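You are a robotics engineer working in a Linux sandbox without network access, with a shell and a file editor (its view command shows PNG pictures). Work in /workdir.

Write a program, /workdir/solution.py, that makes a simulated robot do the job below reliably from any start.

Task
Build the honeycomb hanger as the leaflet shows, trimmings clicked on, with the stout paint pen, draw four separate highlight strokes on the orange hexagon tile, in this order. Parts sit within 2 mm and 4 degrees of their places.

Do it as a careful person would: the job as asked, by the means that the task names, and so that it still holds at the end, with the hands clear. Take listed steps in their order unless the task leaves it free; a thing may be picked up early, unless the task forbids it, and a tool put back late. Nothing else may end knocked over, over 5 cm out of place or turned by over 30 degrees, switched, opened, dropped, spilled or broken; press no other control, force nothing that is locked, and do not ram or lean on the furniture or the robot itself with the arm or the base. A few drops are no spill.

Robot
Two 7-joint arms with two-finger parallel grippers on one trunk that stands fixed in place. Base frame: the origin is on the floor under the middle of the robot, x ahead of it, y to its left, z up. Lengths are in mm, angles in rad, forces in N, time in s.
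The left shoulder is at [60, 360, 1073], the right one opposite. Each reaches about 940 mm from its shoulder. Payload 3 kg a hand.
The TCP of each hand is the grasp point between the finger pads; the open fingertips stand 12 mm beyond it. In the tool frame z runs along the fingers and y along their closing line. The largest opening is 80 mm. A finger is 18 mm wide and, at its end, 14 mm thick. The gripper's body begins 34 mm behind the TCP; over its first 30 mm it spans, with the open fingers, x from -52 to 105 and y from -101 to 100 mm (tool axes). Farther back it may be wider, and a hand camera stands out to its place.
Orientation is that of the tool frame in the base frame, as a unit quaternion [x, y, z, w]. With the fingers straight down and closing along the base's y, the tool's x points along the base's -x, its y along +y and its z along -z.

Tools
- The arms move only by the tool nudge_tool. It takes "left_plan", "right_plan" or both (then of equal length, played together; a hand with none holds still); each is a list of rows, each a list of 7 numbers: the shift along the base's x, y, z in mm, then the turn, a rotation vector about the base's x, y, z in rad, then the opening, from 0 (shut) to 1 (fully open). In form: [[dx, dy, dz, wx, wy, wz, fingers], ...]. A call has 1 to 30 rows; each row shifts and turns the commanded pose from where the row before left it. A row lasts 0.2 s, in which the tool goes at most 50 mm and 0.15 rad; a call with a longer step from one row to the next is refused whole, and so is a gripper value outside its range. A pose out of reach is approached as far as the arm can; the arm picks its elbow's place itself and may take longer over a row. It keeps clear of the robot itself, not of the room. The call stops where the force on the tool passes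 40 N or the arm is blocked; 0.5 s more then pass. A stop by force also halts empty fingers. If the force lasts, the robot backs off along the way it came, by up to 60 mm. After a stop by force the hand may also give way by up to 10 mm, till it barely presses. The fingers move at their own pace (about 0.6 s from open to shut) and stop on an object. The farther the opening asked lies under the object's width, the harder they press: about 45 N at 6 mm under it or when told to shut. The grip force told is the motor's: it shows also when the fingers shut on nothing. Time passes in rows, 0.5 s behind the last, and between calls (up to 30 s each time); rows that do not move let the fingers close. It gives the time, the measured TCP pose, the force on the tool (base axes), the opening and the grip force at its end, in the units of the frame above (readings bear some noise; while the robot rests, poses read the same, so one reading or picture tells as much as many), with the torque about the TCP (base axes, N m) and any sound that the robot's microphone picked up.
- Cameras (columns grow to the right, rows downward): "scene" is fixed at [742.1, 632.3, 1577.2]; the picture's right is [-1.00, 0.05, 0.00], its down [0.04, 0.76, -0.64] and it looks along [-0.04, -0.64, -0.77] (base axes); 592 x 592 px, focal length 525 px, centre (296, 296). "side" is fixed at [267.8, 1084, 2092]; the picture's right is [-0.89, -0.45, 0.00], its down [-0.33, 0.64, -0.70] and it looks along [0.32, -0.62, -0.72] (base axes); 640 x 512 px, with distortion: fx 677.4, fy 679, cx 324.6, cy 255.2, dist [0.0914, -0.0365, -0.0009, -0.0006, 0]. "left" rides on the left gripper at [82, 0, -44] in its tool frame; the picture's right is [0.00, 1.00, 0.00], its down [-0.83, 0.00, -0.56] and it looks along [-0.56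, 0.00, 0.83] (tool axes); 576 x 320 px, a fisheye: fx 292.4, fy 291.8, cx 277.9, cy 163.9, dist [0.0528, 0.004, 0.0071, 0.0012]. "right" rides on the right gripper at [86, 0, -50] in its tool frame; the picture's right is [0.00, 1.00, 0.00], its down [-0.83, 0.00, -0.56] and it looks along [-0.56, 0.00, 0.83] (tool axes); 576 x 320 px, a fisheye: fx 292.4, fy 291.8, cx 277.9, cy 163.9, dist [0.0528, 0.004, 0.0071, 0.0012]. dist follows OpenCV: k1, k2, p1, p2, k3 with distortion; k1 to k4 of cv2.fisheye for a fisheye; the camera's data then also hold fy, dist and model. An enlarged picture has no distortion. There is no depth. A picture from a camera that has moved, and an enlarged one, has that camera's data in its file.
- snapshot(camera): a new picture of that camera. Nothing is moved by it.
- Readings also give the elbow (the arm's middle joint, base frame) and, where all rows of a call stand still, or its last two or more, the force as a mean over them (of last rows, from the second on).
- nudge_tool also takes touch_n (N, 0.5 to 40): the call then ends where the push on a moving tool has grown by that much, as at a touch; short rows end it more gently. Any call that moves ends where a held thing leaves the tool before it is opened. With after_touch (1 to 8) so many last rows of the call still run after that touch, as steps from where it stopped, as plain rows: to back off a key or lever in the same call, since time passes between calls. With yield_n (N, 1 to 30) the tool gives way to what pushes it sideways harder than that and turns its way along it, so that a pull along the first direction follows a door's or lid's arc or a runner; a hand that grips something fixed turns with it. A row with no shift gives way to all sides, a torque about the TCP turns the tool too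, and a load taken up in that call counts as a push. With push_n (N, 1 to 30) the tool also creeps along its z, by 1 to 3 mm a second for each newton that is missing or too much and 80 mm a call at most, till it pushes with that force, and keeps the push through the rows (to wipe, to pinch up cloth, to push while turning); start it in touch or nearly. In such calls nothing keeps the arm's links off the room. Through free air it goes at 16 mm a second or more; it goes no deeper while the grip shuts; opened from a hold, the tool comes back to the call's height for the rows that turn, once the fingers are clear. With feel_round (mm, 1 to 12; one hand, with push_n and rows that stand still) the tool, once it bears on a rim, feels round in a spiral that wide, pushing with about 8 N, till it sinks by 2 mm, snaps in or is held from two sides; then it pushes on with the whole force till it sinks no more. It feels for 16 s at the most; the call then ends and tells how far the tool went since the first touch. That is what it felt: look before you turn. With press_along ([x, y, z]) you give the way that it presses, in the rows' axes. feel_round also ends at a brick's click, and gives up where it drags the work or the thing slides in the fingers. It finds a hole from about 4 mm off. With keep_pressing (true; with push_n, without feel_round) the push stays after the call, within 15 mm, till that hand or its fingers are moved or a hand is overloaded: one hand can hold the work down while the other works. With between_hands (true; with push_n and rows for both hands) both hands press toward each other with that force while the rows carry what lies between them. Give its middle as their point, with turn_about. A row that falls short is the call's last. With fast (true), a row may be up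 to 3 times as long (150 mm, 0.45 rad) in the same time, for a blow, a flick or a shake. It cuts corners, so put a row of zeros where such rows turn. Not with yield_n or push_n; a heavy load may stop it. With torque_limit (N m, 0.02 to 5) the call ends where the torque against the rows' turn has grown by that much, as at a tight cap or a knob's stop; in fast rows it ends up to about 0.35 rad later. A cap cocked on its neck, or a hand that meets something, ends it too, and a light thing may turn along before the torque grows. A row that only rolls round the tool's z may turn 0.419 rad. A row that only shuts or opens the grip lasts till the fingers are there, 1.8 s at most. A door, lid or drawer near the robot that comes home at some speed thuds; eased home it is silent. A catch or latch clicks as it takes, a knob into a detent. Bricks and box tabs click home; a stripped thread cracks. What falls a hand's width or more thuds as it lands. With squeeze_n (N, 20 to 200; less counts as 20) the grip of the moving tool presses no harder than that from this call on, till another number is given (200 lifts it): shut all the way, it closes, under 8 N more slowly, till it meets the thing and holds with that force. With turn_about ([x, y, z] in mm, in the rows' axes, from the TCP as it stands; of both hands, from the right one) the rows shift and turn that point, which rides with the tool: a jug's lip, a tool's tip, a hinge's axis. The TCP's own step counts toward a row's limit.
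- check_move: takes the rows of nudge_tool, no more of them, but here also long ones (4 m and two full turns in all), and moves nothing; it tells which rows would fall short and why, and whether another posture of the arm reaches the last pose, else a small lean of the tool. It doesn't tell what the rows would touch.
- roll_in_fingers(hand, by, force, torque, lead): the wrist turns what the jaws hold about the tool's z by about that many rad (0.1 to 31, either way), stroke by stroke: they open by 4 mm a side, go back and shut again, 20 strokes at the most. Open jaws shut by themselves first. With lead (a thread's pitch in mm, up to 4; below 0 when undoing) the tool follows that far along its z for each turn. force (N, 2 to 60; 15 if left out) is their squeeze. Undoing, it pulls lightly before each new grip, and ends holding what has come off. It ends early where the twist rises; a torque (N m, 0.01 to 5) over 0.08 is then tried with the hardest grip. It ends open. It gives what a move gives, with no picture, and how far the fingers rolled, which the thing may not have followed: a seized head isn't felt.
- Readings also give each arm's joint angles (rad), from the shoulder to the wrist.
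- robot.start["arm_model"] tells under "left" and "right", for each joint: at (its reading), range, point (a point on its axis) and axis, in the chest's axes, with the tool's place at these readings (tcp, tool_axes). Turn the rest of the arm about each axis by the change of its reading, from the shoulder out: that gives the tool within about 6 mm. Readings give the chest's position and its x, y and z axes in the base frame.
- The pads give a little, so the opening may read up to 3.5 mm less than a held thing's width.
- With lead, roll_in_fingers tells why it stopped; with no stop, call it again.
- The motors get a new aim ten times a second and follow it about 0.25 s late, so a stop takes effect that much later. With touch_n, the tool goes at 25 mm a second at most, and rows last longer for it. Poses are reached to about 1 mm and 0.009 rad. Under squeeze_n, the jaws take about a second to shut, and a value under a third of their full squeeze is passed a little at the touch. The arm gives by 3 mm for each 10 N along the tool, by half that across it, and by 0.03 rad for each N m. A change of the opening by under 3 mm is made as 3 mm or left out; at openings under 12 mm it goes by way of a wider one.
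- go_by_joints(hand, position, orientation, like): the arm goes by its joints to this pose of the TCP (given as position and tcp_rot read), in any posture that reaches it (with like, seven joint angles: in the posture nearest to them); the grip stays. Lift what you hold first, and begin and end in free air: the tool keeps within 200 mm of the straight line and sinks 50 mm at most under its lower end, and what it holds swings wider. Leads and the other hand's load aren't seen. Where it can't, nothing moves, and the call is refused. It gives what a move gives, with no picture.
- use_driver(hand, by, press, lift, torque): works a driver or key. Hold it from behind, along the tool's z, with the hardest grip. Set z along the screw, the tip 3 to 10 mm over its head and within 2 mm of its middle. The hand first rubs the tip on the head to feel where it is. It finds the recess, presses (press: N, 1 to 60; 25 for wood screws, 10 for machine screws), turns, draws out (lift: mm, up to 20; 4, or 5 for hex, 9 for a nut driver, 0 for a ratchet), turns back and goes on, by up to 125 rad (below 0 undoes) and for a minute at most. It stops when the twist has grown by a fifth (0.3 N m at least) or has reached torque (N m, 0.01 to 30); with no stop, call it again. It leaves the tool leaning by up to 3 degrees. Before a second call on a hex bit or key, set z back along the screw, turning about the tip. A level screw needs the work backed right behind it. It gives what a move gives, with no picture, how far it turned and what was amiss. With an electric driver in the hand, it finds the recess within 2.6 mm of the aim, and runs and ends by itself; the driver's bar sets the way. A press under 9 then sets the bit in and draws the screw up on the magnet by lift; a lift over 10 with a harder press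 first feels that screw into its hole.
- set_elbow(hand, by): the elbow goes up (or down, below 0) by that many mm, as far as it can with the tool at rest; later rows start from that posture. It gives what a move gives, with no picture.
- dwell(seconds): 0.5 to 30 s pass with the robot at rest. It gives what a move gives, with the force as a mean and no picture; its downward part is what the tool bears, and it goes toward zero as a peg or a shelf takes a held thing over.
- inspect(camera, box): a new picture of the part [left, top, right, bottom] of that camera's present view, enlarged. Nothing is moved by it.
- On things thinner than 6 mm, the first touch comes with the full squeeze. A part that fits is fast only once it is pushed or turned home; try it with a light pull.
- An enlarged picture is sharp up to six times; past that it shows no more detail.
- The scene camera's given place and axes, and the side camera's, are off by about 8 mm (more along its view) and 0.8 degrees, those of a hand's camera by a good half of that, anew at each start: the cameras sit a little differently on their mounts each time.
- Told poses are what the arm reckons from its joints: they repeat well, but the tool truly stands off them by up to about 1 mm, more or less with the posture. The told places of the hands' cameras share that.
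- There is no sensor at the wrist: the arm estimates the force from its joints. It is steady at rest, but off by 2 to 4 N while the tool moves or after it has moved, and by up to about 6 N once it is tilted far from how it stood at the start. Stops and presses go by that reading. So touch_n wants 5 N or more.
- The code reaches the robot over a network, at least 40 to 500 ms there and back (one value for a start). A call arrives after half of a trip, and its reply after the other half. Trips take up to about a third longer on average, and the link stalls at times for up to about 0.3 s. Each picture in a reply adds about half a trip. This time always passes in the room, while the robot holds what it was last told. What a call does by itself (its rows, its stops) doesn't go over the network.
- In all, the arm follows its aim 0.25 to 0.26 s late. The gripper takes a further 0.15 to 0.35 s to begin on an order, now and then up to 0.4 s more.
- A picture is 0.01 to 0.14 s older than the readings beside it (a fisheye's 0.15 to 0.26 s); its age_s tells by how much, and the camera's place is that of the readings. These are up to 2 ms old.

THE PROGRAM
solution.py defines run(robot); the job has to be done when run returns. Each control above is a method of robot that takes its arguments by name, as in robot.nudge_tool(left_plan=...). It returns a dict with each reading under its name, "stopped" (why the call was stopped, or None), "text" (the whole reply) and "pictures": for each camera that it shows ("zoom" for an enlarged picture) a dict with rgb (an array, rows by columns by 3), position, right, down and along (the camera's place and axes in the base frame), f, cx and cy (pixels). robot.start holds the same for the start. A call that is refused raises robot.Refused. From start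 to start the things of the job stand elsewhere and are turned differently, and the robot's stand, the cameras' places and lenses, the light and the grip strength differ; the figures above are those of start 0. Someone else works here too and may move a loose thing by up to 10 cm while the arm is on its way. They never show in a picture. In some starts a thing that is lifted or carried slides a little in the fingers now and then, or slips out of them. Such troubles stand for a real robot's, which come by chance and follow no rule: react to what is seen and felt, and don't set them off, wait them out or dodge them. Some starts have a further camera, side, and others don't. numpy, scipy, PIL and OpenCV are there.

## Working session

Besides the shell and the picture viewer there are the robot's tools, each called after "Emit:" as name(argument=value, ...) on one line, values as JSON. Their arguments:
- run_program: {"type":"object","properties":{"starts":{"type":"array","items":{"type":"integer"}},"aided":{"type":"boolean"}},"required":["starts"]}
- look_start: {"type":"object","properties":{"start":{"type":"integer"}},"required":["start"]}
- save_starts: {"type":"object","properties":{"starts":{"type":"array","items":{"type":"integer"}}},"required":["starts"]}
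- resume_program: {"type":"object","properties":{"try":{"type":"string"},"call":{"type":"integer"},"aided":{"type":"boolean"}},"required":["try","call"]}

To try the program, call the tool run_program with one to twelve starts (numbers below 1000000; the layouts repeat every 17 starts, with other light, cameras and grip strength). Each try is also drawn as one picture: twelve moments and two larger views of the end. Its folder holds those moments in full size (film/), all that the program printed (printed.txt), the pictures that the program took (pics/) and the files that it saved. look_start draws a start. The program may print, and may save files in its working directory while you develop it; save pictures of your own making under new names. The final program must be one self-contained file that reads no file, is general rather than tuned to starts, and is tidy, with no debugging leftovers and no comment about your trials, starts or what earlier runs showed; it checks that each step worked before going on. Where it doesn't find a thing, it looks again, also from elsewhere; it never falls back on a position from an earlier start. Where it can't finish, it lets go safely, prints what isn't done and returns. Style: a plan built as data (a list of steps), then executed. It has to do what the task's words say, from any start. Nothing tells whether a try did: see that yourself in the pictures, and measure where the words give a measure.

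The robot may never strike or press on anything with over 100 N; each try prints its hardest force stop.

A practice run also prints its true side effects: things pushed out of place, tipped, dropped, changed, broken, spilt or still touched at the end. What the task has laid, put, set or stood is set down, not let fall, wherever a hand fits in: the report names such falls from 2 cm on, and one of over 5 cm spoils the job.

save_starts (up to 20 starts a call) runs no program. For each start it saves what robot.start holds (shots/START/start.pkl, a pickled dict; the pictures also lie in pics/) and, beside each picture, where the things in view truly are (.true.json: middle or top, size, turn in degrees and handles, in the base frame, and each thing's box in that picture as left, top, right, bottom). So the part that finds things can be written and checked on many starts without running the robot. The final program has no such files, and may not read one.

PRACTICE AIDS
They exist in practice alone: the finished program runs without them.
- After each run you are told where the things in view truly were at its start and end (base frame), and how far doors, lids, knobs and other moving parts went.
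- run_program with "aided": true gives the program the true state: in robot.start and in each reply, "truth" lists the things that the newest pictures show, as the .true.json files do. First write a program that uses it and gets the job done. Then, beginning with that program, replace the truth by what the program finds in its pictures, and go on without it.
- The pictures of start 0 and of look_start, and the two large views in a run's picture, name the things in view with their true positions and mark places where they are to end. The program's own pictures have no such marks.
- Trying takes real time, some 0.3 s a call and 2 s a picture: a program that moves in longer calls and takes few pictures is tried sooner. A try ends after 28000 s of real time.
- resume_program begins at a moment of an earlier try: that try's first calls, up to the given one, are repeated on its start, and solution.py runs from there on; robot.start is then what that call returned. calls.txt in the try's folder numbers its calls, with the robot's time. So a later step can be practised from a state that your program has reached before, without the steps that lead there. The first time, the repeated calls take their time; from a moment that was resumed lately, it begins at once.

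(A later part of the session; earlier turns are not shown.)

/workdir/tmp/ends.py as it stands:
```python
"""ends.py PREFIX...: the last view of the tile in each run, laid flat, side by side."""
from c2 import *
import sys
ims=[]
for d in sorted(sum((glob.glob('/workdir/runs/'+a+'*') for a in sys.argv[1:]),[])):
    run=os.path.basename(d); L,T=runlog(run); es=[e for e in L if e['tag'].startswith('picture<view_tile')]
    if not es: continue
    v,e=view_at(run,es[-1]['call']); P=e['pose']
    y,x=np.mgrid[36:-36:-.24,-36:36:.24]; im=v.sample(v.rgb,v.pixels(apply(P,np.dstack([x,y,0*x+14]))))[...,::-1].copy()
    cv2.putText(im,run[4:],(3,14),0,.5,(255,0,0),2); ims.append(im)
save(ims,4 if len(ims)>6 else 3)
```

```bash
cd /workdir && cat dev/p5_bench.py
```

```text
# --------------------------------------------------------------------------- the table and what is on it

ROOM = 2.5                                  # the least distance that a finger or a load keeps from a thing
COSY, EASY = 0.78, 0.88                     # the strain allowed where there is a choice, and for fine work
FARTHEST, UTMOST = 0.965, 0.995             # that for coarse work, and for a thing that can't be got otherwise
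HOPELESS = 3000                             # the cost from which a move is not worth making


class Bench:
    """What is known of the table: its height and outline, the leaflet, and the poses of the things."""

    def __init__(self, height):
        self.height = height
        self.outline = self.sides = self.leaflet = None
        self.at, self.mounted = {}, set()
        self.shunned = []       # the stances in which a hand has failed
        self.tabulated = None   # the things' discs, kept till one of them moves

    def lay_out(self, charts):
        """Takes the table's outline and the leaflet's lower edge from the charts."""
        bare = np.vstack([chart.points[::3, ::3][chart.bare[::3, ::3]] for chart in charts])[:, :2]
        rows = np.unique(bare[:, 0] // 20, return_inverse=True)[1]
        self.sides = [np.median(end(bare[:, 1], rows, np.arange(rows.max() + 1)))
                      for end in (ndimage.minimum, ndimage.maximum)]
        self.outline = ConvexHull(bare[(bare[:, 1] > self.sides[0]) & (bare[:, 1] < self.sides[1])]).equations
        paper = np.vstack([chart.points[chart.paper] for chart in charts])
        if len(paper) < 500:
            raise Trouble("the leaflet is not in view")
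        y, column = np.unique(paper[:, 1] // 6 * 6 + 3, return_inverse=True)
        x = ndimage.minimum(paper[:, 0], column, np.arange(len(y)))
        lines = [(slope, offset) for slope in np.arange(-0.6, 0.61, 0.02) for offset in (x - slope * y)[::3]]
        slope, offset = max(lines, key=lambda line: np.sum(abs(x - line[0] * y - line[1]) < 5))
        foot = y[abs(x - slope * y - offset) < 9]
        middle = (foot.min() + foot.max()) / 2
        self.leaflet = (pose(offset + slope * middle, middle, self.height, -np.arctan(slope)),
                        np.ptp(foot) / 2 * np.hypot(1, slope))

    def askew(self, name, T=None):
        """Whether a thing lies tipped or on top of others, as after a fall."""
        T = self.at[name] if T is None else T
        if name == "pen":
            return lean_of(T) > 10 * DEG
        return name not in self.mounted and (lean_of(T) > 5 * DEG or name in SEATS and T[2, 3] > self.height + 4)

    def group(self, name):
        """The thing and all that moves with it."""
        riders = {"frame": self.mounted, "stand": {"pen"}}.get(name, set())
        return {name} | {rider for rider in riders if rider in self.at and not self.askew(rider)}

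    def put(self, name, T):
        if name == "frame":
            self.at.update({part: T @ SEATS[part] for part in self.mounted})
        if name == "stand" and name in self.at and "pen" in self.group(name):
            self.at["pen"] = T @ inv(self.at["stand"]) @ self.at["pen"]
        self.at[name], self.tabulated = T, None

    def fasten(self, name):
        self.mounted = self.mounted | {name}
        self.put(name, self.seat(name))

    def unfasten(self, name):
        self.mounted = self.mounted - {name}

    def forget(self, *names):
        self.at, self.tabulated = {name: T for name, T in self.at.items() if name not in names}, None

    def supposing(self, name, T):
        """The bench as it would be with a thing at that pose."""
        other = copy.copy(self)
        other.at = dict(self.at)
        other.put(name, T)
        return other

    def seat(self, name):
        return self.at["frame"] @ SEATS[name]

    def footprint(self, name):
        """A thing with its riders as (x, y, lowest z, radius)."""
        return np.vstack([KINDS[n].discs(self.at[n])[:, :4] for n in self.group(name)])

    def covered(self):
        """The discs (x, y, radius) of the table on which things stand."""
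        return np.vstack([self.footprint(name) for name in self.at] + [np.zeros((0, 4))])[:, [0, 1, 3]]

    def on_table(self, balls):
        return np.all(balls[:, :2] @ self.outline[:, :2].T + self.outline[:, 2] + balls[:, 3:] < 0)

    def distances(self, balls, skip=()):
        """How far the balls keep from each thing that reaches up to them, from the leaflet and the room."""
        if self.tabulated is None:
            self.tabulated = {name: KINDS[name].discs(T) for name, T in self.at.items()}
        found = {}
        for name, discs in self.tabulated.items():
            low = balls[balls[:, 2] < discs[:, 4].max() + 1]
            if name not in skip and len(low):
                apart = cdist(low[:, :2], discs[:, :2]) - low[:, 3:] - discs[:, 3]
                found[name] = np.where(low[:, 2:3] < discs[:, 4] + 1, apart, np.inf).min()
        foot, half_width = self.leaflet
        behind, along, above = apply(inv(foot), balls[:, :3]).T
        found["leaflet"] = np.min(np.maximum(LEAFLET_LEAN * above - behind, abs(along) - half_width) - balls[:, 3]) - 8
        inside = np.minimum(balls[:, 1] - self.sides[0], self.sides[1] - balls[:, 1]) - balls[:, 3] + 35
        found["room"] = np.min(inside[above < 280], initial=np.inf)
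        if balls[:, 2].min() < self.height - 3:
            found["table"] = 0.0
        return found

    def in_the_way(self, balls, skip=(), room=ROOM):
        return {name for name, distance in self.distances(balls, skip).items() if distance < room}

    def neared(self, name, balls):
        """What a thing would come too close to on a way, given as its footprints from the first one on."""
        before = self.distances(balls[:len(self.footprint(name))], self.group(name))
        return {other for other, distance in self.distances(balls, self.group(name)).items()
                if distance < min(ROOM, before.get(other, np.inf) - 1)}


class Hold(NamedTuple):
    """A grip that a hand can take, with what it costs, what is in its way, and how much room it has."""

    cost: float
    hand: Hand
    grip: Grip
    stance: np.ndarray
    blockers: set
    room: float


class Move(NamedTuple):
    """A thing is to be taken like this and shifted to the goal, lifted by that much."""

    name: str
    hold: Hold
    goal: np.ndarray
    lift: float


class Push(NamedTuple):
    """A thing is to be pushed by the shut fingertips as they go from one stance to the other."""

    name: str
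    hand: Hand
    start: np.ndarray
    end: np.ndarray


class Planner:
    """Chooses hands, grips, places and ways for the things as they stand on a bench."""

    TILTS = {"frame": (0, 12, 20), "stand": (0, 15, 30, 42), "pen": (0, 15, 30, 42),
             "part": (0, 12, 20, -12, -22, -30, -37, -44)}

    def __init__(self, hands, bench, remote=None):
        self.hands, self.bench = hands, bench
        self.remote = remote    # a thing for which the arm may be stretched all but straight

    def supposing(self, name, T):
        return Planner(self.hands, self.bench.supposing(name, T))

    def holds(self, name, choice, T=None, strain=FARTHEST):
        """The grips of that choice that a hand reaches, the best first."""
        T, holds = self.bench.at[name] if T is None else T, []
        own = self.bench.group(name) - (set(PEGS) if name == "frame" else set())
        for hand, grip in itertools.product(self.hands, choice):
            stance = hand.wound(grip.stance(T))
            if hand.strain(stance) < strain:
                apart = self.bench.distances(hand.balls(stance, grip.gap()), own)
                room = min(apart.values())
                failures = sum(norm((stance - failed) * [1, 1, 0, 40, 40]) < 12 for failed in self.bench.shunned)
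                cost = (300 * max(0, hand.strain(stance) - 0.7) + 8 * abs(hand.wrist_turn(stance))
                        + 3 * max(0, 15 - room) + 90 * abs(grip.tilt - grip.pitch(T))
                        + (80 + 8 * grip.tips) * grip.rough + 150 * failures)
                holds.append(Hold(cost, hand, grip, stance, {n for n in apart if apart[n] < ROOM}, room))
        return sorted(holds, key=lambda hold: hold.cost)

    def handles(self, name):
        """The holds by which a thing can be shifted."""
        kind, T, tilts = KINDS[name], self.bench.at[name], self.TILTS.get(name, self.TILTS["part"])
        choice = frame_handles(self.bench.mounted) if name == "frame" else kind.handles
        if name == "stand" and "pen" not in self.bench.group(name):
            choice = kind.pinches
        if self.bench.askew(name):
            rises = [(grip, abs(grip.across(T)[2])) for grip in kind.pinches]
            choice = [grip for grip, rise in rises
                      if rise < 0.3 and grip.tips + rise * grip.width / 2 < kind.height - 3.5]
            if lean_of(T) > 150 * DEG:      # a thing on its back rolls over most easily about its longest line
                choice = [grip for grip in choice if grip.width > 0.95 * max(other.width for other in choice)]
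            tilts = self.TILTS["part"]
        choice = [grip._replace(tilt=tilt * DEG) for grip in choice for tilt in tilts]
        choice = [grip for grip in choice if grip.rough or abs(grip.tilt - grip.pitch(T)) < 100 * DEG]
        return self.holds(name, choice, strain=UTMOST if name == self.remote else FARTHEST)

    def placings(self, name):
        """The free holds on a part just over its seat."""
        holds = self.holds(name, KINDS[name].grips, self.bench.seat(name) @ pose(z=2), EASY)
        return [hold for hold in holds if not hold.blockers]

    def mounting(self, name, strain=0.94):
        """The best pair of holds to take a part and put it on its seat in one go, or None."""
        period, placings = KINDS[name].period, self.placings(name) if lean_of(self.bench.at[name]) < 5 * DEG else []
        pairs = [(pick, place) for pick in self.holds(name, KINDS[name].grips, strain=strain) if not pick.blockers
                 for place in placings if place.hand is pick.hand
                 and (not period or abs(wrap(pick.grip.heading - place.grip.heading, period)) < 0.01)]
        return min(pairs, key=lambda p: p[0].cost + p[1].cost + 12 * abs(p[0].stance[3] - p[1].stance[3]), default=None)

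    def sweep(self, hand, stances, gap, load=None, strain=FARTHEST):
        """The balls of the hand and those of its load (name, pose in the hand) along a way; None if out of reach."""
        way = [stances[0], *between(stances, 14, 0.14)]
        if max(hand.strain(stance) for stance in way) > strain + 0.01:
            return None
        carried = [np.zeros((0, 4))]
        if load:
            name, held = load
            carried = [self.bench.supposing(name, tool_pose(stance) @ held).footprint(name) for stance in way]
        return np.vstack([hand.balls(stance, gap) for stance in way]), np.vstack(carried)

    def route(self, hand, start, goal, heights, gap, load=None):
        """Stances from start to goal: up to one of the heights, across, if need be by a detour, and down.

        A load stays over the table and goes round other things rather than over them.
        """
        start, goal = hand.wound(start), hand.wound(goal)
        vias = [(start[:2] + goal[:2]) / 2, *box(range(480, 840, 30), hand.sign * np.arange(-180, 520, 35), [0])[:, :2]]
        radius, things = KINDS[load[0]].radius if load else 0, self.bench.covered()

        def toll(a, b):
            over = (cdist(np.linspace(a, b, 25), things[:, :2]) - things[:, 2]).min(1) < radius + 8 if load else 0
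            return norm(b - a) * (1 + 6 * np.mean(over))

        vias = [via for via in vias if not load or self.bench.on_table(np.r_[via, 0, radius + 25][None])]
        vias.sort(key=lambda via: toll(start[:2], via) + toll(via, goal[:2]))
        for height, via in itertools.product(heights, vias[:40:1 if load else 2] + vias[40:200:8]):
            up, over = (at_height(s, max(height, s[2])) for s in (start, goal))
            share = (norm(via - up[:2]) + 1) / (norm(via - up[:2]) + norm(via - over[:2]) + 2)
            way = [up, hand.wound(np.r_[via, (up + share * (over - up))[2:]]), over]
            swept = self.sweep(hand, way, gap, load, max(FARTHEST, hand.strain(start), hand.strain(goal)))
            if swept and not self.bench.in_the_way(np.vstack(swept)):
                return way + [goal]
        raise Trouble("no free way for the hand")

    def shifting(self, name, hold, goal, lift):
        """What is in the way of a straight shift of a thing, and the balls that it sweeps."""
        ends = [hold.stance, hold.hand.wound(hold.grip.landing(self.bench.at[name], goal))]
        stances = [at_height(end, max(ends[0][2], ends[1][2]) + lift) for end in ends]
        held = inv(tool_pose(hold.stance)) @ self.bench.at[name]
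        strain = max(FARTHEST, hold.hand.strain(hold.stance))
        swept = self.sweep(hold.hand, stances, hold.grip.gap(), (name, held), strain)
        if not swept:
            return {"reach"}, None
        hand = np.vstack([swept[0], *(hold.hand.balls(end, hold.grip.gap()) for end in ends)])
        load = swept[1] + [0, 0, 0, 4]
        blockers = self.bench.in_the_way(hand, self.bench.group(name)) | self.bench.neared(name, load)
        return blockers, np.vstack([hand, load])

    def goals(self, name, xs, ys, turns, per_turn, tipped=False):
        """Poses on a grid, at rest or tipped as the thing is, each with how far it would have to go."""
        T, kind = self.bench.at[name], KINDS[name]
        here = kind.middle(T)[:2]
        attitude = pose(yaw=yaw_of(T)) @ (PEN_LYING if name == "pen" else np.eye(4))
        if tipped:
            attitude = pose(*-here, -kind.lowest(T)) @ T
        goals = [(norm(here - (x, y)) + per_turn * abs(turn), pose(x, y, self.bench.height, turn) @ attitude)
                 for x, y, turn in box(xs, ys, np.array(turns) * DEG)]
        return sorted(goals, key=lambda goal: goal[0])

    def places(self, name, tipped=False):
        """The poses to which a thing may be shifted, the nearest first."""
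        T = self.bench.at[name]
        if name == "stand":
            # Dragged by its pen, the stand turns till a corner leads; along its diagonals it keeps its turn.
            goals = [T @ pose(*far * unit((corner + aside) * DEG))
                     for far in range(40, 300, 20) for aside in (0, -12, 12) for corner in range(45, 360, 90)]
        else:
            grid = range(560, 860, 25), range(-500, 501, 25), (0, -45, 45, -90, 90)
            least = 0 if self.bench.askew(name) and not tipped else 15
            goals = [goal for far, goal in self.goals(name, *grid, 50, tipped) if far >= least]
        return [goal for goal in goals if any(norm(goal[:2, 3] - hand.shoulder[:2]) < 780 for hand in self.hands)]

    def shift_to(self, name, goals, suits=lambda goal: True):
        """A move that takes a thing to the first of these goals that is free and suits, or None."""
        T, askew = self.bench.at[name], self.bench.askew(name)
        holds = [hold for hold in self.handles(name) if not hold.blockers]
        margin = [0, 0, 0, -20 if name == "frame" else 15]
        for goal in goals if holds else ():
            there = self.bench.supposing(name, goal)
            footprint = there.footprint(name)
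            if there.in_the_way(footprint, there.group(name), 18) or not there.on_table(footprint + margin):
                continue
            able = [hold for hold in holds[:60] if hold.hand.strain(hold.grip.landing(T, goal)) < FARTHEST
                    and (not askew or hold.grip.rights(T, goal))][:8]
            if able and suits(goal):
                for lift, hold in itertools.product((32, 48) if askew else (0, 30), able):
                    barred = lift and not askew and (hold.grip.rough or name in ("stand", "frame"))
                    if not (barred or self.shifting(name, hold, goal, lift)[0]):
                        return Move(name, hold, goal, lift)
        return None

    def handy(self, name):
        """Whether a hand can take a thing firmly and with ease."""
        if self.bench.askew(name):
            return name == "pen" and self.standing_up(COSY) is not None
        return any(not hold.blockers for hold in self.holds(name, KINDS[name].grips, strain=COSY))

    def shift_aside(self, name, balls=None, frame=None, ready=True):
        """A move that takes a thing clear of the balls, to where it is handy or even ready for mounting."""
        final = self if frame is None else self.supposing("frame", frame)

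        def suits(goal):
            there = final.supposing(name, goal)
            if balls is not None and there.bench.in_the_way(balls, room=15) & there.bench.group(name):
                return False
            if ready and name in SEATS:
                pair = there.mounting(name, COSY)
                return pair is not None and pair[0].room > 2 * ROOM
            return there.handy(name)

        return self.shift_to(name, self.places(name), suits)

    def shift_tipped(self, name):
        """A move that takes a tipped part, as it lies, to where a hand can stand it up."""

        def suits(goal):
            upright = pose(*KINDS[name].middle(goal)[:2], self.bench.height, yaw_of(goal))
            return any(not hold.blockers and hold.grip.rights(goal, upright)
                       and max(map(hold.hand.strain, (hold.stance, hold.grip.landing(goal, upright)))) < EASY
                       for hold in self.supposing(name, goal).handles(name))

        return self.shift_to(name, self.places(name, tipped=True), suits)

    def way_for(self, name):
        """The next move towards getting a part mounted that can't be mounted from where it lies."""
        move = self.shift_aside(name) or (None if self.handy(name) else self.shift_aside(name, ready=False))
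        if move is None and name in SEATS and self.bench.askew(name):
            move = self.shift_tipped(name)
        loose = set(self.bench.at) - self.bench.group("frame") - {name}
        blocked = [(hold.cost + 200 * len(movers) + 200 * ("stand" in movers), hold, movers)
                   for hold in self.handles(name) if hold.blockers and hold.blockers <= loose
                   for movers in [sorted({"stand" if n == "pen" else n for n in hold.blockers})]]
        for _, hold, movers in sorted(blocked, key=lambda entry: entry[0])[:4]:
            if move is None:
                inward = np.r_[70 * unit(hold.hand.bearing(hold.stance)), 0, 0, 0]
                balls = np.vstack([hold.hand.balls(hold.stance - k * inward, hold.grip.gap()) for k in range(3)])
                move = self.shift_aside(movers[0], balls) or self.shift_aside(movers[0], balls, ready=False)
        if move or self.remote:
            return move
        return self.frame_away(name) or self.pushing(name) or Planner(self.hands, self.bench, name).way_for(name)

    def frame_away(self, name):
        """A move that draws the frame back from a thing which lies too close to it for the fingers, or None."""

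        def hindered(F):
            holds = self.supposing("frame", F).handles(name)
            return sum(not hold.blockers.isdisjoint(self.bench.group("frame")) for hold in holds)

        def frees(F):
            return hindered(F) < before / 2

        T, steps = self.bench.at["frame"], np.arange(-90, 91, 15)
        before = hindered(T)
        if not before or KINDS[name].lowest(self.bench.at[name]) > self.bench.height + 4:
            return None
        goals = [F for _, F in self.goals("frame", T[0, 3] + steps, T[1, 3] + steps, (0, -15, 15, -30, 30), 150)]
        return (self.shift_to("frame", goals, lambda F: self.supposing("frame", F).workable() and frees(F))
                or self.shift_to("frame", goals, frees))

    def pushing(self, name):
        """The shortest push that gives the hands more ways to take a thing, or None."""

        def pushed(far, side):
            return pose(*far * unit(side)) @ self.bench.at[name]

        def ways(T):
            return sum(not hold.blockers for hold in self.supposing(name, T).handles(name))

        before = ways(self.bench.at[name])
        for far in (15, 30, 45, 60, 75, 90, 120, 150):
            choice = []
            for side in np.arange(0, 360, 15) * DEG:
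                lane = np.vstack([self.bench.supposing(name, pushed(gone, side)).footprint(name)
                                  for gone in range(0, far + 1, 5)]) + [0, 0, 4, -2]
                if self.bench.on_table(lane) and not self.bench.neared(name, lane):
                    choice.append((ways(pushed(far, side)), side))
            for after, side in sorted(choice, reverse=True):
                push = after > before + 2 and self.push_along(name, side, far)
                if push:
                    return push
        return None

    def push_along(self, name, side, far):
        """A push on the middle of a thing towards that side, as low as the fingertips get; or None."""
        T, kind, way = self.bench.at[name], KINDS[name], unit(side)
        middle, discs = kind.middle(T)[:2], kind.discs(T)
        met = discs[abs((discs[:, :2] - middle) @ unit(side + 90 * DEG)) < discs[:, 3] + FINGER_WIDTH / 2]
        behind = middle + way * (np.min((met[:, :2] - middle) @ way - met[:, 3]) - 18)
        if any(norm(behind - failed[:2]) < 6 for failed in self.bench.shunned):
            return None
        heights = np.arange(max(met[:, 2].min(), self.bench.height) + 3, met[:, 4].max() - 3, 1.5)
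        for z, tilt, heading, hand in itertools.product(heights, (0, 20, -30, -44), (0, 180, 90, 270), self.hands):
            start = hand.wound(Grip(heading * DEG, 0, 0, tilt=tilt * DEG).stance(pose(*behind, z, side)))
            end = hand.wound(start + np.r_[(far + 7) * way, 0, 0, 0])
            swept = self.sweep(hand, [start, end], 0)
            if swept and not (self.bench.in_the_way(swept[0], {name}) or self.bench.in_the_way(hand.balls(start, 0))):
                return Push(name, hand, start, end)
        return None

    def stowing(self, hand, tilt, strain=FARTHEST):
        """The best hold on the pen in its stand for a hand that is tilted against it by that much, or None."""
        choice = [grip._replace(tilt=tilt) for grip in KINDS["pen"].grips]
        holds = [hold for hold in self.holds("pen", choice, self.bench.at["stand"] @ pose(z=PEN_FOOT), strain)
                 if hold.hand is hand and not hold.blockers]
        return min(holds, key=lambda hold: hold.cost - 70 * tilt * np.cos(hold.stance[3] - hand.bearing(hold.stance)),
                   default=None)

    def standing_up(self, strain=EASY):
        """The best hold on the fallen pen with which it can be stood in its stand, or None."""
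        for hold in self.handles("pen"):
            tilt = hold.grip.tilt - hold.grip.pitch(self.bench.at["pen"])
            fits = hold.grip.tips == PEN_TIPS and -71 * DEG < tilt < 56 * DEG and hold.hand.strain(hold.stance) < strain
            if fits and not hold.blockers and self.stowing(hold.hand, tilt):
                return hold
        return None

    def drawing(self):
        """The best pair of holds to take the pen and to draw with it on the orange tile, or None."""
        stowed = self.supposing("pen", self.bench.at["stand"] @ pose(z=PEN_FOOT)) if self.bench.askew("pen") else self
        picks = {(hold.hand, hold.grip.tilt): hold for hold in stowed.handles("pen")[::-1] if not hold.blockers}
        choice = [Grip(side * 90 * DEG, 2 * PEN_RADIUS, PEN_TIPS, tilt=tilt * DEG)
                  for side in (1, -1) for tilt in self.TILTS["pen"]]
        pairs = [(picks[hold.hand, hold.grip.tilt], hold)
                 for hold in self.holds("pen", choice, self.bench.seat("orange") @ pose(0, -8, TILE_HEIGHT), 0.92)
                 if (hold.hand, hold.grip.tilt) in picks and not hold.blockers]
        return min(pairs, key=lambda pair: pair[0].cost + pair[1].cost, default=None)

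    def workable(self):
        """Whether all the work that is left can be done with the frame where it is."""
        left = set(SEATS) - self.bench.mounted
        return all(self.placings(name) for name in left) and self.drawing() is not None

    def frame_move(self):
        """The next move towards a frame that the hands can work on; None if they can."""
        bench, loose = self.bench, set(SEATS) - self.bench.mounted

        def handovers(F):
            """About how many shifts the loose parts would need with the frame at that pose."""
            count = 0
            for name in loose:
                places = np.array([(F @ SEATS[name])[:2, 3], bench.at[name][:2, 3]])
                away = [norm(places - hand.shoulder[:2]) for hand in self.hands]
                count += min((1 * (part > 785) + 1 * (part > 880) for seat, part in away if seat < 768), default=99)
            return count

        turns = (0, -12, 12, -25, 25, -50, 50, -75, 75)
        goals = self.goals("frame", range(620, 800, 15), range(-160, 161, 20), turns, 200)
        goals = sorted(((cost + 40 + 120 * handovers(F), F) for cost, F in goals), key=lambda goal: goal[0])
        least = 120 * handovers(bench.at["frame"]) if self.workable() else HOPELESS
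        best, obstacles, lane = None, [], None
        holds = [hold for hold in self.handles("frame") if hold.blockers <= loose]
        for cost, F in goals:
            if cost >= least:
                break
            there = self.supposing("frame", F)
            footprint = there.bench.footprint("frame")
            crowding = there.bench.in_the_way(footprint, bench.group("frame"), 14)
            if cost + 170 * len(crowding) >= least or not crowding <= loose or not bench.on_table(footprint):
                continue
            there.bench.forget(*crowding)
            for hold in holds[:10] if there.workable() else ():
                blockers, swept = self.shifting("frame", hold, F, 0)
                total = cost + 0.3 * hold.cost + 170 * len(blockers | crowding)
                if blockers <= loose and total < least:
                    least, best = total, Move("frame", hold, F, 0)
                    obstacles, lane = sorted(blockers | crowding), np.vstack([swept, footprint])
        if least >= HOPELESS:
            raise Trouble("there is no place for the frame that the hands reach")
        if not obstacles:
            return best
        moves = (self.shift_aside(name, lane, best.goal, ready) for ready in (True, False) for name in obstacles)
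        move = next((move for move in moves if move), None)
        if move is None:
            raise Trouble("the frame's way can't be cleared")
        return move
```

```bash
cd /workdir && cat dev/p7_job.py
```

```text
# --------------------------------------------------------------------------- the work

LIFTS = (42.0, 62.0, 92.0, 150.0)   # heights above the table at which a load may be carried, the lowest first
# Where a hole is tried for its peg, along and across the line of sight; the camera judges distance least well.
PEG_SEARCH = [(0, 0), (0, 0), (1.3, 0), (-1.3, 0), (0, 1.2), (0, -1.2), (2.5, 0), (-2.5, 0)]
PRESSES = ((32, 1.0), (40, 1.0), (40, 2.5))     # the force and the step of each press on a trimming
# The strokes run along the orange tile's x; they lie at these y.
STROKES, STROKE_LENGTH = (4.0, -4.0, -12.0, -20.0), 25.0
NIB_DEPTHS = (1.6, 2.4, 3.2, 3.2)   # how far past its touch the pen is aimed; the arm's give turns that into a push


class Load:
    """A thing in a hand: its pose in the tool's axes, and the stance in which it was taken."""

    def __init__(self, name, hold, T):
        self.name, self.hand, self.grip, self.origin = name, hold.hand, hold.grip, hold.hand.stance
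        self.held = inv(self.hand.tool) @ T
        self.width = self.gap = self.hand.gap
        self.tries = 0          # how often the hand has tried to get rid of it

    def pose(self):
        return self.hand.tool @ self.held

    def shape(self):
        squeezed = self.name == "bow" and self.gap < 13
        return bow_shape(round(self.gap + 1, 1) / 16) if squeezed else KINDS[self.name].shape

    def gone(self):
        """Whether the fingers have closed on nothing."""
        if abs(self.hand.gap - self.gap) > 0.4 or self.hand.slipped():
            self.hand.settle_grip()
            self.gap = self.hand.gap
        return self.gap < min(0.5 * self.width, 6)

    def stance_at(self, point, stance):
        """A stance with this one's heading and tilt that brings the thing to the point."""
        return stance + np.r_[point - (tool_pose(stance) @ self.held)[:3, 3], 0, 0]

    def stance_for(self, T):
        """The stance that brings the thing to this pose, upright as far as the hand can make it."""
        return self.stance_at(T[:3, 3], self.hand.wound(stance_of(T @ inv(self.held))))


class Job(Scout):
    """The actions that the plan is made of."""

    def __init__(self, robot):
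        super().__init__(robot)
        self.placed = {}        # for each part, the hand and the stance that put it on its seat
        self.clicked = set()
        self.doubted = set()    # the tiles that a mishap may have dislodged
        self.begun = set()      # the strokes that the pen has started on
        self.stand_trail = []   # the places from which the pen's stand was shifted

    # ----- taking and shifting

    def find_again(self, hand, name):
        """Looks for a thing that is not where it was thought to be."""
        if not (name in self.fallen and self.sight_fallen(hand, name, KINDS[name].middle(self.bench.at[name]))):
            self.search({"stand" if name == "pen" and name not in self.fallen else name})

    def take(self, name, hold):
        """Grips a thing, looking at it on the way.  Tells whether it still lay as the hold was meant for."""
        hand, grip, stance = hold.hand, hold.grip, hold.stance
        askew = self.bench.askew(name)
        self.travel(hand, raised(stance, HOVER), grip.gap())
        for height, shift in ((HOVER, 14), (0, 5)):
            if not self.sight(hand, name, shift, 0.25):
                if askew and not height:
                    break
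                self.find_again(hand, name)
                return False
            T = self.bench.at[name]
            stance = hand.wound(grip.stance(T))
            stance[2] += max(0, self.bench.height - 0.5 - KINDS[name].lowest(T))
            blockers = self.bench.in_the_way(hand.balls(stance, grip.gap()), self.bench.group(name), 0)
            unforeseen = blockers - hold.blockers or askew != self.bench.askew(name)
            moved = norm(stance[:2] - hold.stance[:2]) > 10 or abs(stance[3] - hold.stance[3]) > 30 * DEG
            if moved or height and unforeseen:
                return False
            if height:
                self.follow(hand, raised(stance, 30))
            if height or norm(stance[:2] - hand.tool[:2, 3]) > 1.5 or abs(stance[3] - hand.stance[3]) > 2 * DEG:
                arrived = hand.move(stance, step=4, rest=3, touch_n=10)
                if not arrived and norm(hand.tool[:3, 3] - stance[:3]) > (5 if askew else 2.5):
                    self.bench.shunned.append(stance)
                    raise Trouble(f"the fingers do not get down to the {KINDS[name].title}")
        hand.grip(0)
        loosely = grip.rough or askew or name == "bow"
        if not (6 < hand.gap < grip.gap() - 3 if loosely else -3.5 < hand.gap - grip.width < 2):
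            self.bench.shunned.append(stance)
            self.let_go(hand, grip.gap())
            raise Trouble(f"the fingers did not close on the {KINDS[name].title}")
        return True

    def let_go(self, hand, gap):
        hand.grip(gap)
        self.load = None
        self.follow(hand, raised(hand.stance, 10), raised(hand.stance, HOVER), step=15, rest=3)

    def shift(self, move):
        """Slides a thing over the table, or lifts it a little on the way, and sees where it ends."""
        name, hand, grip = move.name, move.hold.hand, move.hold.grip
        if not self.take(name, move.hold):
            return
        load, askew = Load(name, move.hold, self.bench.at[name]), self.bench.askew(name)
        goal = hand.wound(grip.landing(self.bench.at[name], move.goal))
        if not askew:
            goal[2] = load.origin[2]
        top = max(goal[2], load.origin[2]) + move.lift + 0.5
        if not hand.move(at_height(load.origin, top), at_height(goal, top), step=15):
            goal = at_height(hand.stance, goal[2])
        if move.lift and not load.gone():
            hand.move(raised(goal, -4), step=3, touch_n=8)
        elif not load.gone():
            hand.move(goal, step=4, rest=2)
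        if KINDS[name].tumbles and (grip.rough or load.gone()):
            self.fallen.add(name)
        T = load.pose()
        self.bench.put(name, T if askew else pose(*T[:2, 3], self.bench.height, yaw_of(T)))
        self.lost.add(name)
        self.let_go(hand, grip.gap())
        turn = np.pi if grip.rough or name == "stand" else 0.3
        if askew or load.gap < 6 or not self.sight(hand, name, 25 if grip.rough else 12, turn):
            self.find_again(hand, name)
        self.lost.discard(name)

    def push(self, name, hand, start, end):
        """Pushes a thing along with the shut fingertips, and sees where it ends."""
        expected = KINDS[name].middle(self.bench.at[name])
        self.travel(hand, raised(start, HOVER), FULL_GAP)
        if not self.sight(hand, name, 14, 0.25):
            return self.find_again(hand, name)
        if norm(KINDS[name].middle(self.bench.at[name]) - expected) > 4:
            return
        self.bench.shunned.append(start)
        self.fallen.add(name)
        self.follow(hand, raised(start, 25), gap=0, rest=5)
        if hand.move(start, step=3, touch_n=8):
            hand.move(end, step=3, touch_n=10)
        self.follow(hand, raised(hand.stance, HOVER), step=15, rest=3)
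        self.sight(hand, "frame", 14, 0.15)
        self.search({name})

    def make_way(self, move):
        """Pushes or shifts a thing, and remembers from where if it is the pen's stand."""
        if isinstance(move, Push):
            return self.push(*move)
        if move.name == "stand":
            self.stand_trail.append(self.bench.at["stand"])
        self.shift(move)

    def bring_frame(self):
        """Slides the frame to where the hands can work on it, first clearing its way."""
        for _ in range(10):
            move = self.planner.frame_move()
            if move is None:
                return
            self.make_way(move)
            if move.name == "frame" and norm(self.bench.at["frame"][:2, 3] - move.goal[:2, 3]) < 10:
                return
        raise Trouble("the frame could not be brought within reach")

    def fetch(self, name):
        """Takes a part so that it can be mounted, first shifting what it takes.  Gives the stance for placing it."""
        for _ in range(14):
            if not self.bench.askew(name) and not self.planner.placings(name):
                self.bring_frame()
            pair = self.planner.mounting(name)
            if pair is None:
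                move = self.planner.way_for(name)
                if move is None:
                    break
                self.make_way(move)
            elif self.take(name, pair[0]):
                self.take_up(name, pair[0])
                return pair[1].stance
        self.lost.add(name)
        raise Trouble(f"the {KINDS[name].title} could not be taken")

    def take_up(self, name, hold):
        self.load = Load(name, hold, self.bench.at[name])
        self.bench.forget(name)
        self.fallen.discard(name)
        self.measure_load()

    def check_load(self):
        if self.load.gone():
            raise Trouble(f"the {KINDS[self.load.name].title} slipped out of the fingers")

    def measure_load(self):
        """Finds how the load sits in the fingers, where it may have slid."""
        self.check_load()
        load = self.load
        view = self.picture(load.hand, load.name, load.pose(), 6)
        found = self.fit(load.hand, load.name, load.pose(), 4, 0.15, (0.7, 0.02), view)
        for slide in (0, 10, 20, 28) if load.name == "pen" else (0,):
            if found.quality < 0.78:
                loose = self.fit(load.hand, load.name, load.pose() @ pose(z=-slide), 8, 0.3, (8, 0.15), view)
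                found = max(found, loose, key=BY_QUALITY)
        if found.quality < CONVINCING:
            raise Trouble(f"the {KINDS[load.name].title} does not sit right in the fingers")
        load.held = inv(load.hand.tool) @ found.pose

    def carry(self, goal):
        """Brings the load to the goal, as low over the table as it can go."""
        load, hand = self.load, self.load.hand
        ground = hand.stance[2] - load.pose()[2, 3] + self.bench.height
        way = self.planner.route(hand, hand.stance, goal, ground + np.array(LIFTS), load.gap, (load.name, load.held))
        self.follow(hand, *way, step=20, rest=3)

    def approach(self, hand, stance):
        """Comes down on a stance in stages, each of which makes up for the miss of the one before."""
        for height, step in ((6, 2.5), (3, 1.5), (0, 1.5)):
            self.follow(hand, raised(stance, height), step=step, rest=2)

    def lower(self, hand, stance, force, step=1.2):
        """Goes down towards a stance till it meets that force.  Gives how far above the stance it stays."""
        deepest = raised(stance, -3 - 0.7 * force)
        hand.move(deepest, step=max(step, norm(deepest[:3] - hand.stance[:3]) / (MOST_ROWS - 1)), touch_n=force)
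        if self.load:
            self.check_load()
        return hand.tool[2, 3] - stance[2]

    # ----- mounting

    def doubt_tiles(self):
        """Notes that the tiles which no trimming holds yet have to be looked at again."""
        self.doubted |= {tile for tile, trimming in zip(POCKETS, PEGS)
                         if tile in self.bench.mounted and trimming not in self.bench.mounted}

    def sight_frame(self, hand, name):
        """Looks at the frame round a part's seat."""
        view = hand.look(apply(self.bench.seat(name), ring(75, 0)))
        if not (self.sight(hand, "frame", 5, 0.05, view=view) or self.sight(hand, "frame", 25, 0.3)):
            self.lost.add("frame")
            self.doubt_tiles()
            raise Trouble("the frame is not where it was")

    def line_up(self):
        """Looks at the load and the frame.  Gives the stance that puts the load on its seat."""
        load = self.load
        self.measure_load()
        self.sight_frame(load.hand, load.name)
        seat, period = self.bench.seat(load.name), KINDS[load.name].period
        turn = wrap(yaw_of(seat) - yaw_of(load.pose()), period) if period else 0
        return load.stance_for(pose(*seat[:3, 3], yaw_of(load.pose()) + turn))

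    def thread(self):
        """Slips the load over its peg and down to its seat.  Gives the stance of the seat."""
        load, hand = self.load, self.load.hand
        peg = PEG_TOP - SEATS[load.name][2, 3]
        for tried, offset in enumerate(PEG_SEARCH):
            goal = self.line_up()
            goal[:2] += apply(pose(yaw=goal[3]), [*offset, 0])[:2]
            self.approach(hand, raised(goal, peg + 2.5))
            if self.lower(hand, goal, 8) < (2.2 if load.name in POCKETS and not tried else 3.3):
                return goal
            self.follow(hand, at_height(hand.stance, goal[2] + peg + 11), step=5, rest=3)
        self.doubt_tiles()
        raise Trouble(f"the {KINDS[load.name].title} does not go onto its peg")

    def place(self, name):
        """Fetches a part and leaves it on its peg.  Pushed harder, a trimming could turn in the fingers and click."""
        placing = self.fetch(name)
        hand, gap, clicks = self.load.hand, self.load.grip.gap(), self.load.hand.clicks
        self.carry(raised(placing, PEG_TOP + 9 - SEATS[name][2, 3]))
        goal = self.thread()
        if name in PEGS and hand.clicks > clicks:
            self.clicked.add(name)
        self.bench.fasten(name)
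        self.placed[name] = (hand, goal)
        self.let_go(hand, gap)

    def seated(self, name, turn):
        """Looks, if need be from other sides too, whether a part sits on its seat and within that turn."""
        kind = KINDS[name]
        proud = 1.5 if name in PEGS and name not in self.clicked else 0
        other_sides = [(hold.hand, hold.stance) for hold in self.planner.placings(name)[:2]]
        for hand, stance in [self.placed[name]] + other_sides:
            self.hover(hand, stance)
            self.sight_frame(hand, name)
            seat = self.bench.seat(name) @ pose(z=proud)
            found = self.fit(hand, name, seat, 4, 0.15, (0.6, 0.03))
            miss = inv(seat) @ found.pose
            in_place = norm(miss[:2, 3]) < 2 and abs(miss[2, 3]) < 2.5 and lean_of(miss) < 4 * DEG
            in_line = not kind.period or abs(wrap(yaw_of(miss), kind.period)) < turn
            if found.quality > CONVINCING and in_place and in_line:
                return True
            if found.quality > 0.9 and name not in self.clicked:
                break
        return False

    def hover(self, hand, stance):
        if norm(hand.stance[:3] - raised(stance, HOVER)[:3]) > 15 or abs(hand.stance[3] - stance[3]) > 0.2:
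            self.travel(hand, raised(stance, HOVER), 40)

    def press_home(self, name):
        """Presses on the top of a trimming with the shut fingers till it clicks."""
        hand, stance = self.placed[name]
        for force, step in PRESSES:
            clicks = hand.clicks
            self.hover(hand, stance)
            top = np.r_[apply(self.bench.seat(name), [0, 0, KINDS[name].height + FINGERTIP]), stance[3], 0]
            self.follow(hand, raised(top, 20), gap=0, rest=5)
            self.follow(hand, raised(top, 5), step=5)
            self.lower(hand, top, force, step)
            if hand.clicks > clicks:
                self.clicked.add(name)
            self.follow(hand, raised(top, 20), step=5)
            self.follow(hand, raised(stance, HOVER), gap=40, rest=4)
            if name in self.clicked:
                return
            self.sight_frame(hand, name)
        raise Trouble(f"the {KINDS[name].title} does not click")

    def secure(self, name):
        """Puts a part on its seat, clicks it home if it is a trimming, and sees that it sits right."""
        if name not in self.bench.mounted:
            self.place(name)
        if name not in self.clicked and not self.seated(name, 2.2 * DEG):
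            self.bench.unfasten(name)
            self.fallen.add(name)
            if not self.sight(self.placed[name][0], name, 6, 0.3):
                self.lost.add(name)
            raise Trouble(f"the {KINDS[name].title} does not sit right on its peg")
        if name in PEGS:
            if name not in self.clicked:
                self.press_home(name)
            if not self.seated(name, 4.5 * DEG):
                raise Trouble(f"the {KINDS[name].title} clicked on, but is not seen in its place")

    def mount(self, name):
        """Secures a part, after the tiles that are in doubt."""
        for part in [tile for tile in POCKETS if tile in self.doubted] + [name]:
            self.secure(part)
            self.doubted.discard(part)

    # ----- drawing

    def fetch_pen(self):
        """Takes the pen out of its stand and carries it to the orange tile."""
        for _ in range(6):
            pair = self.planner.drawing()
            if pair is None:
                self.bring_frame()
            elif self.take("pen", pair[0]):
                hand = pair[0].hand
                self.take_up("pen", pair[0])
                self.follow(hand, raised(hand.stance, STAND_HEIGHT + 14 - PEN_FOOT), step=10, rest=3)
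                self.check_pen()
                self.carry(raised(pair[1].stance, 36))
                return self.check_pen()
        raise Trouble("the pen could not be taken")

    def check_pen(self):
        """Finds how the pen sits in the fingers.  It can slide far, and has to be taken anew then."""
        self.measure_load()
        if norm(self.load.held[:3, 3]) > PEN_TIPS + FINGERTIP + 9:
            raise Trouble("the pen has slid in the fingers")

    def nib_stance(self, x, y):
        """The stance that brings the nib to a point of the orange tile's face."""
        point = apply(self.bench.at["orange"], [x, y, TILE_HEIGHT])
        return self.load.stance_for(pose(*point, yaw_of(self.load.pose())))

    def view_tile(self):
        """Holds the pen where it hides none of the strokes, and looks at it and at the orange tile."""
        hand = self.load.hand
        beyond = self.nib_stance(0, 12 if unit(hand.stance[3]) @ self.bench.at["orange"][:2, 1] > 0 else -28)
        to_eye = hand.camera()[:3, 3] - self.load.pose()[:3, 3]
        stance = beyond + np.r_[24 * to_eye / to_eye[2], 0, 0]
        self.follow(hand, at_height(hand.stance, stance[2]), stance, step=10, rest=3)
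        self.check_pen()
        self.sight_frame(hand, "orange")
        view = self.picture(hand, "orange", self.bench.at["orange"], 4)
        found = self.fit(hand, "orange", self.bench.at["orange"], 4, 0.1, view=view)
        if found.quality < CONVINCING:
            raise Trouble("the orange tile is not seen on its seat")
        self.bench.put("orange", levelled(found.pose))
        return view

    def painted(self, view, y):
        """Whether the tile shows white along a stroke."""
        strip = box(np.linspace(-0.38, 0.38, 40) * STROKE_LENGTH, y + np.linspace(-2.5, 2.5, 21), [TILE_HEIGHT])
        rgb = view.sample(view.rgb, view.pixels(apply(self.bench.at["orange"], strip).reshape(40, 21, 3)))
        return np.mean(np.any(rgb[..., 2] > 0.55 * rgb[..., 0], axis=1)) > 0.8

    def draw(self, y):
        """Draws a stroke on the orange tile, pressing harder till it shows."""
        if self.load is None:
            self.return_pen()
            self.fetch_pen()
            if self.painted(self.view_tile(), y) and y in self.begun:
                return
        hand = self.load.hand
        for depth in NIB_DEPTHS:
            start, end = (self.nib_stance(side * STROKE_LENGTH / 2, y) for side in (-1, 1))
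            self.follow(hand, at_height(start, hand.stance[2]), raised(start, 12), step=10)
            self.approach(hand, raised(start, 3))
            touch = self.lower(hand, start, 5, step=0.6)
            if abs(touch) < 2.5:
                self.begun.add(y)
                hand.move(raised(start, touch - depth), raised(start, touch - depth), raised(end, touch - depth),
                          raised(end, touch - depth), raised(end, touch + 8), step=1.5)
                self.check_load()
            if self.painted(self.view_tile(), y) and y in self.begun:
                return
        raise Trouble("the pen leaves no stroke")

    def pick_up_pen(self):
        """Takes the fallen pen so that it can be stood up, first shifting it if need be."""
        for _ in range(10):
            hold = self.planner.standing_up()
            if hold is None:
                move = self.planner.way_for("pen")
                if move is None:
                    break
                self.make_way(move)
            elif self.take("pen", hold):
                return self.take_up("pen", hold)
        self.lost.add("pen")
        raise Trouble("the fallen pen could not be picked up")

    def return_pen(self):
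        """Stands the pen in its stand, from the hand or from where it fell."""
        if self.load is None and self.bench.askew("pen"):
            self.pick_up_pen()
        if self.load is None:
            return
        load, hand = self.load, self.load.hand
        clear = STAND_HEIGHT + 2 - PEN_FOOT
        for _ in range(5):
            hold = self.planner.stowing(hand, np.arctan2(-load.held[0, 2], -load.held[2, 2]))
            if hold is None:
                break
            self.carry(load.stance_at(apply(self.bench.at["stand"], [0, 0, STAND_HEIGHT + 26]), hold.stance))
            self.measure_load()
            if not self.sight(hand, "stand", 14, 0.25):
                self.search({"stand"})
                continue
            goal = load.stance_for(pose(*apply(self.bench.at["stand"], [0, 0, PEN_FOOT]), yaw_of(load.pose())))
            self.approach(hand, raised(goal, clear))
            if self.lower(hand, goal, 8, step=2) < 5:
                self.bench.put("pen", load.pose())
                self.let_go(hand, load.grip.gap())
                if self.sight(hand, "pen", 5, 0):
                    return
                self.lost.add("stand")
                raise Trouble("the pen is not seen in its stand")
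            self.follow(hand, raised(goal, clear + 14), step=5, rest=3)
        raise Trouble("the pen does not go into its stand")

    def restore_stand(self):
        """Slides the pen's stand back the way it came, if it had to make way."""
        spots = sorted(box(range(-15, 16, 15), range(-15, 16, 15), [0]), key=norm)
        for _ in range(3 * len(self.stand_trail)):
            while self.stand_trail and norm(self.bench.at["stand"][:2, 3] - self.stand_trail[-1][:2, 3]) < 25:
                self.stand_trail.pop()
            goals = [pose(*spot) @ home for home in self.stand_trail[-1:] for spot in spots]
            move = self.planner.shift_to("stand", goals)
            if move is None:
                break
            self.shift(move)
        if self.stand_trail:
            raise Trouble("the pen stand could not be put back")

    # ----- troubles

    def set_down(self):
        """Puts the load back where it came from; if that keeps failing, on what is below it."""
        load, hand = self.load, self.load.hand
        load.tries += 1
        if load.name == "pen" and load.tries == 1:
            return self.return_pen()
        if load.tries < 4:
            self.carry(raised(load.origin, STAND_HEIGHT + 14 if load.name == "pen" else 20))
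        self.lower(hand, at_height(hand.stance, load.origin[2]), 8, step=2)
        self.lose()
        self.let_go(hand, load.grip.gap())

    def lose(self):
        """Notes that the load is out of the hand, and has to be looked for."""
        self.bench.put(self.load.name, self.load.pose())
        self.lost.add(self.load.name)
        self.fallen.add(self.load.name)
        self.load = None

    def clear_hands(self):
        """Leaves both hands empty and well above the table."""
        if self.load and self.load.gone():
            print(f"the {KINDS[self.load.name].title} fell")
            self.load.hand.grip(self.load.grip.gap())   # the fingers may have shut on a peg instead
            self.lose()
        elif self.load:
            self.set_down()
        for hand in self.hands:
            if hand.stance[2] < self.bench.height + TRAVEL - 5:
                self.untwist(hand)
                self.follow(hand, at_height(hand.stance, max(self.bench.height + TRAVEL, hand.stance[2])), step=15)

    def attempt(self, step):
        """Does a step.  After a trouble it clears the hands, finds again what may have moved, and tries anew."""
        troubles = []
        while len(troubles) < TRIES and all(troubles.count(trouble) < REPEATS for trouble in troubles):
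            try:
                if troubles:
                    self.clear_hands()
                    self.search(self.lost, skip=len(troubles) - 1)
                step.action(self, *step.arguments)
                return True
            except Exception as trouble:    # a refused call or a fit that breaks down is a trouble like the others
                print(f"{step.text}: {trouble}")
                troubles.append(str(trouble))
        return False

    def withdraw(self):
        self.clear_hands()
        for hand in self.hands:
            self.park(hand)


# --------------------------------------------------------------------------- the plan

class Step(NamedTuple):
    text: str
    action: Callable
    arguments: tuple = ()


TRIES, REPEATS = 12, 5      # a step is given up after so many troubles, or so many of the same one
PLAN = [
    Step("take the hands out of the view", Job.withdraw),
    Step("find the parts", Job.survey),
    Step("bring the frame within reach", Job.bring_frame),
    *(Step(f"lay the {KINDS[name].title} into the frame", Job.mount, (name,)) for name in POCKETS),
    *(Step(f"click the {KINDS[name].title} on", Job.mount, (name,)) for name in PEGS),
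    *(Step(f"draw stroke {k}", Job.draw, (y,)) for k, y in enumerate(STROKES, 1)),
    Step("put the pen back", Job.return_pen),
    Step("put the pen stand back", Job.restore_stand),
]
LEAVE = Step("let go and clear the hands", Job.withdraw)


def run(robot):
    job = Job(robot)
    left = list(itertools.dropwhile(job.attempt, PLAN))
    if not job.attempt(LEAVE):
        left.append(LEAVE)
    print("not done: " + "; ".join(step.text for step in left) if left else "done")
```

```bash
cd /workdir && python3 tmp/ends.py 064 && cat tmp/penfalls.py | head -30
```

```text
import glob,re,numpy as np
for f in sorted(glob.glob('runs/0[3-9]*/debug.txt')):
    L=open(f).read().split('\n')
    for i,l in enumerate(L):
        if l.startswith('the pen fell'):
            h=[x for x in L[max(0,i-6):i] if '->' in x and x.startswith('#')]
            st=[x for x in h if 'left the tool' in x or 'TEST' in x] or h
            m=re.search(r'-> \[([^\]]*)\] \[([^\]]*)\]',st[0]); p=np.array(m.group(1).split(),float); who=st[0].split()[2]
            g=[x for x in L[i:] if 'FALLEN' in x and ' pen ' in x and ' mid [' in x]
            if g:
                q=np.array(re.search(r'mid \[([^\]]*)\]',g[0]).group(1).split(),float)
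                print(f[5:18],'T' if 'TEST' in st[0] or 'grip' in who else 'R',who[:22].ljust(22),p,m.group(2),'->',q,'d',np.round(q[:2]-p[:2]),round(np.hypot(*(q[:2]-p[:2]))),re.search(r'yaw\S+ lean\S+',g[0]).group(0))
            else: print(f[5:18],who,p,'never found')
```

```bash
cd /workdir && cat tmp/ends.py; python3 tmp/penfalls.py | grep ' R '
```

```text
"""ends.py PREFIX...: the last view of the tile in each run, laid flat, side by side."""
from c2 import *
import sys
ims=[]
for d in sorted(sum((glob.glob('/workdir/runs/'+a+'*') for a in sys.argv[1:]),[])):
    run=os.path.basename(d); L,T=runlog(run); es=[e for e in L if e['tag'].startswith('picture<view_tile')]
    if not es: continue
    v,e=view_at(run,es[-1]['call']); P=e['pose']
    y,x=np.mgrid[36:-36:-.24,-36:36:.24]; im=v.sample(v.rgb,v.pixels(apply(P,np.dstack([x,y,0*x+14]))))[...,::-1].copy()
    cv2.putText(im,run[4:],(3,14),0,.5,(255,0,0),2); ims.append(im)
save(ims,4 if len(ims)>6 else 3)
035_start58/d R carry<return_pen<attem [ 828.3 -224.1  906. ] 22.8 14.6 -> [ 642.1 -144.1  748.8] d [-186.   80.] 203 yaw-27 lean91
035_start59/d R fetch_pen<draw<attempt [ 771.2 -359.2  904.8] 47.9  0.2 -> [ 809.6 -392.9  758.3] d [ 38. -34.] 51 yaw48 lean100
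042_start3/de R wrapped<draw<attempt   [621.5 -22.  889.6] -5.5 -0.5 -> [ 865.9 -322.7  749. ] d [ 244. -301.] 387 yaw111 lean89
042_start3/de R carry<fetch_pen<draw   [ 650.9 -211.   901.6] 12.5 -0.  -> [ 659.6 -178.3  749.8] d [ 9. 33.] 34 yaw177 lean88
042_start3/de R carry<return_pen<draw  [ 636.4 -223.3  811.6]  71.4 -22.9 -> [ 628.2 -223.8  748.9] d [-8. -0.] 8 yaw170 lean89
042_start6/de R wrapped<draw<attempt   [656.2  16.9 889.9] 7.5 0.3 -> [610.   44.8 748.8] d [-46.  28.] 54 yaw-122 lean90
051_start3003 R carry<return_pen<draw  [ 603.5 -274.6  808. ] 115.5 -32.2 -> [ 596.6 -284.1  747.9] d [ -7. -10.] 12 yaw-145 lean90
051_start3003 R carry<return_pen<draw  [ 626.5 -277.7  814.8] 102.5 -27.3 -> [ 615.1 -294.7  748.4] d [-11. -17.] 20 yaw-158 lean91
051_start3003 R carry<return_pen<draw  [ 710.4 -311.8  845.2] 63.2 -4.4 -> [ 688.6 -335.   748. ] d [-22. -23.] 32 yaw162 lean90
061_start2031 R carry<fetch_pen<draw   [ 690.4 -253.9  903. ] 34.1  0.1 -> [ 665.3 -208.9  748.2] d [-25.  45.] 52 yaw-147 lean90
061_start2034 R carry<fetch_pen<draw   [ 812.3 -242.2  906. ] 22.  14.9 -> [ 782.  -310.7  748.1] d [-30. -68.] 75 yaw-50 lean90
062_start2041 R carry<fetch_pen<draw   [ 657.6 -120.2  901.6] 24.3 -0.1 -> [659.6  45.9 788.1] d [  2. 166.] 166 yaw153 lean133
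062_start2045 R carry<return_pen<attem [ 830.7 -325.2  914.7] 17.2 14.8 -> [ 862.7 -281.6  748.1] d [32. 44.] 54 yaw105 lean90
064_start2055 R carry<return_pen<attem [ 795.  -205.4  911.1] 62.4 -0.4 -> [ 946.6 -198.   748.1] d [152.   7.] 152 yaw3 lean89
```

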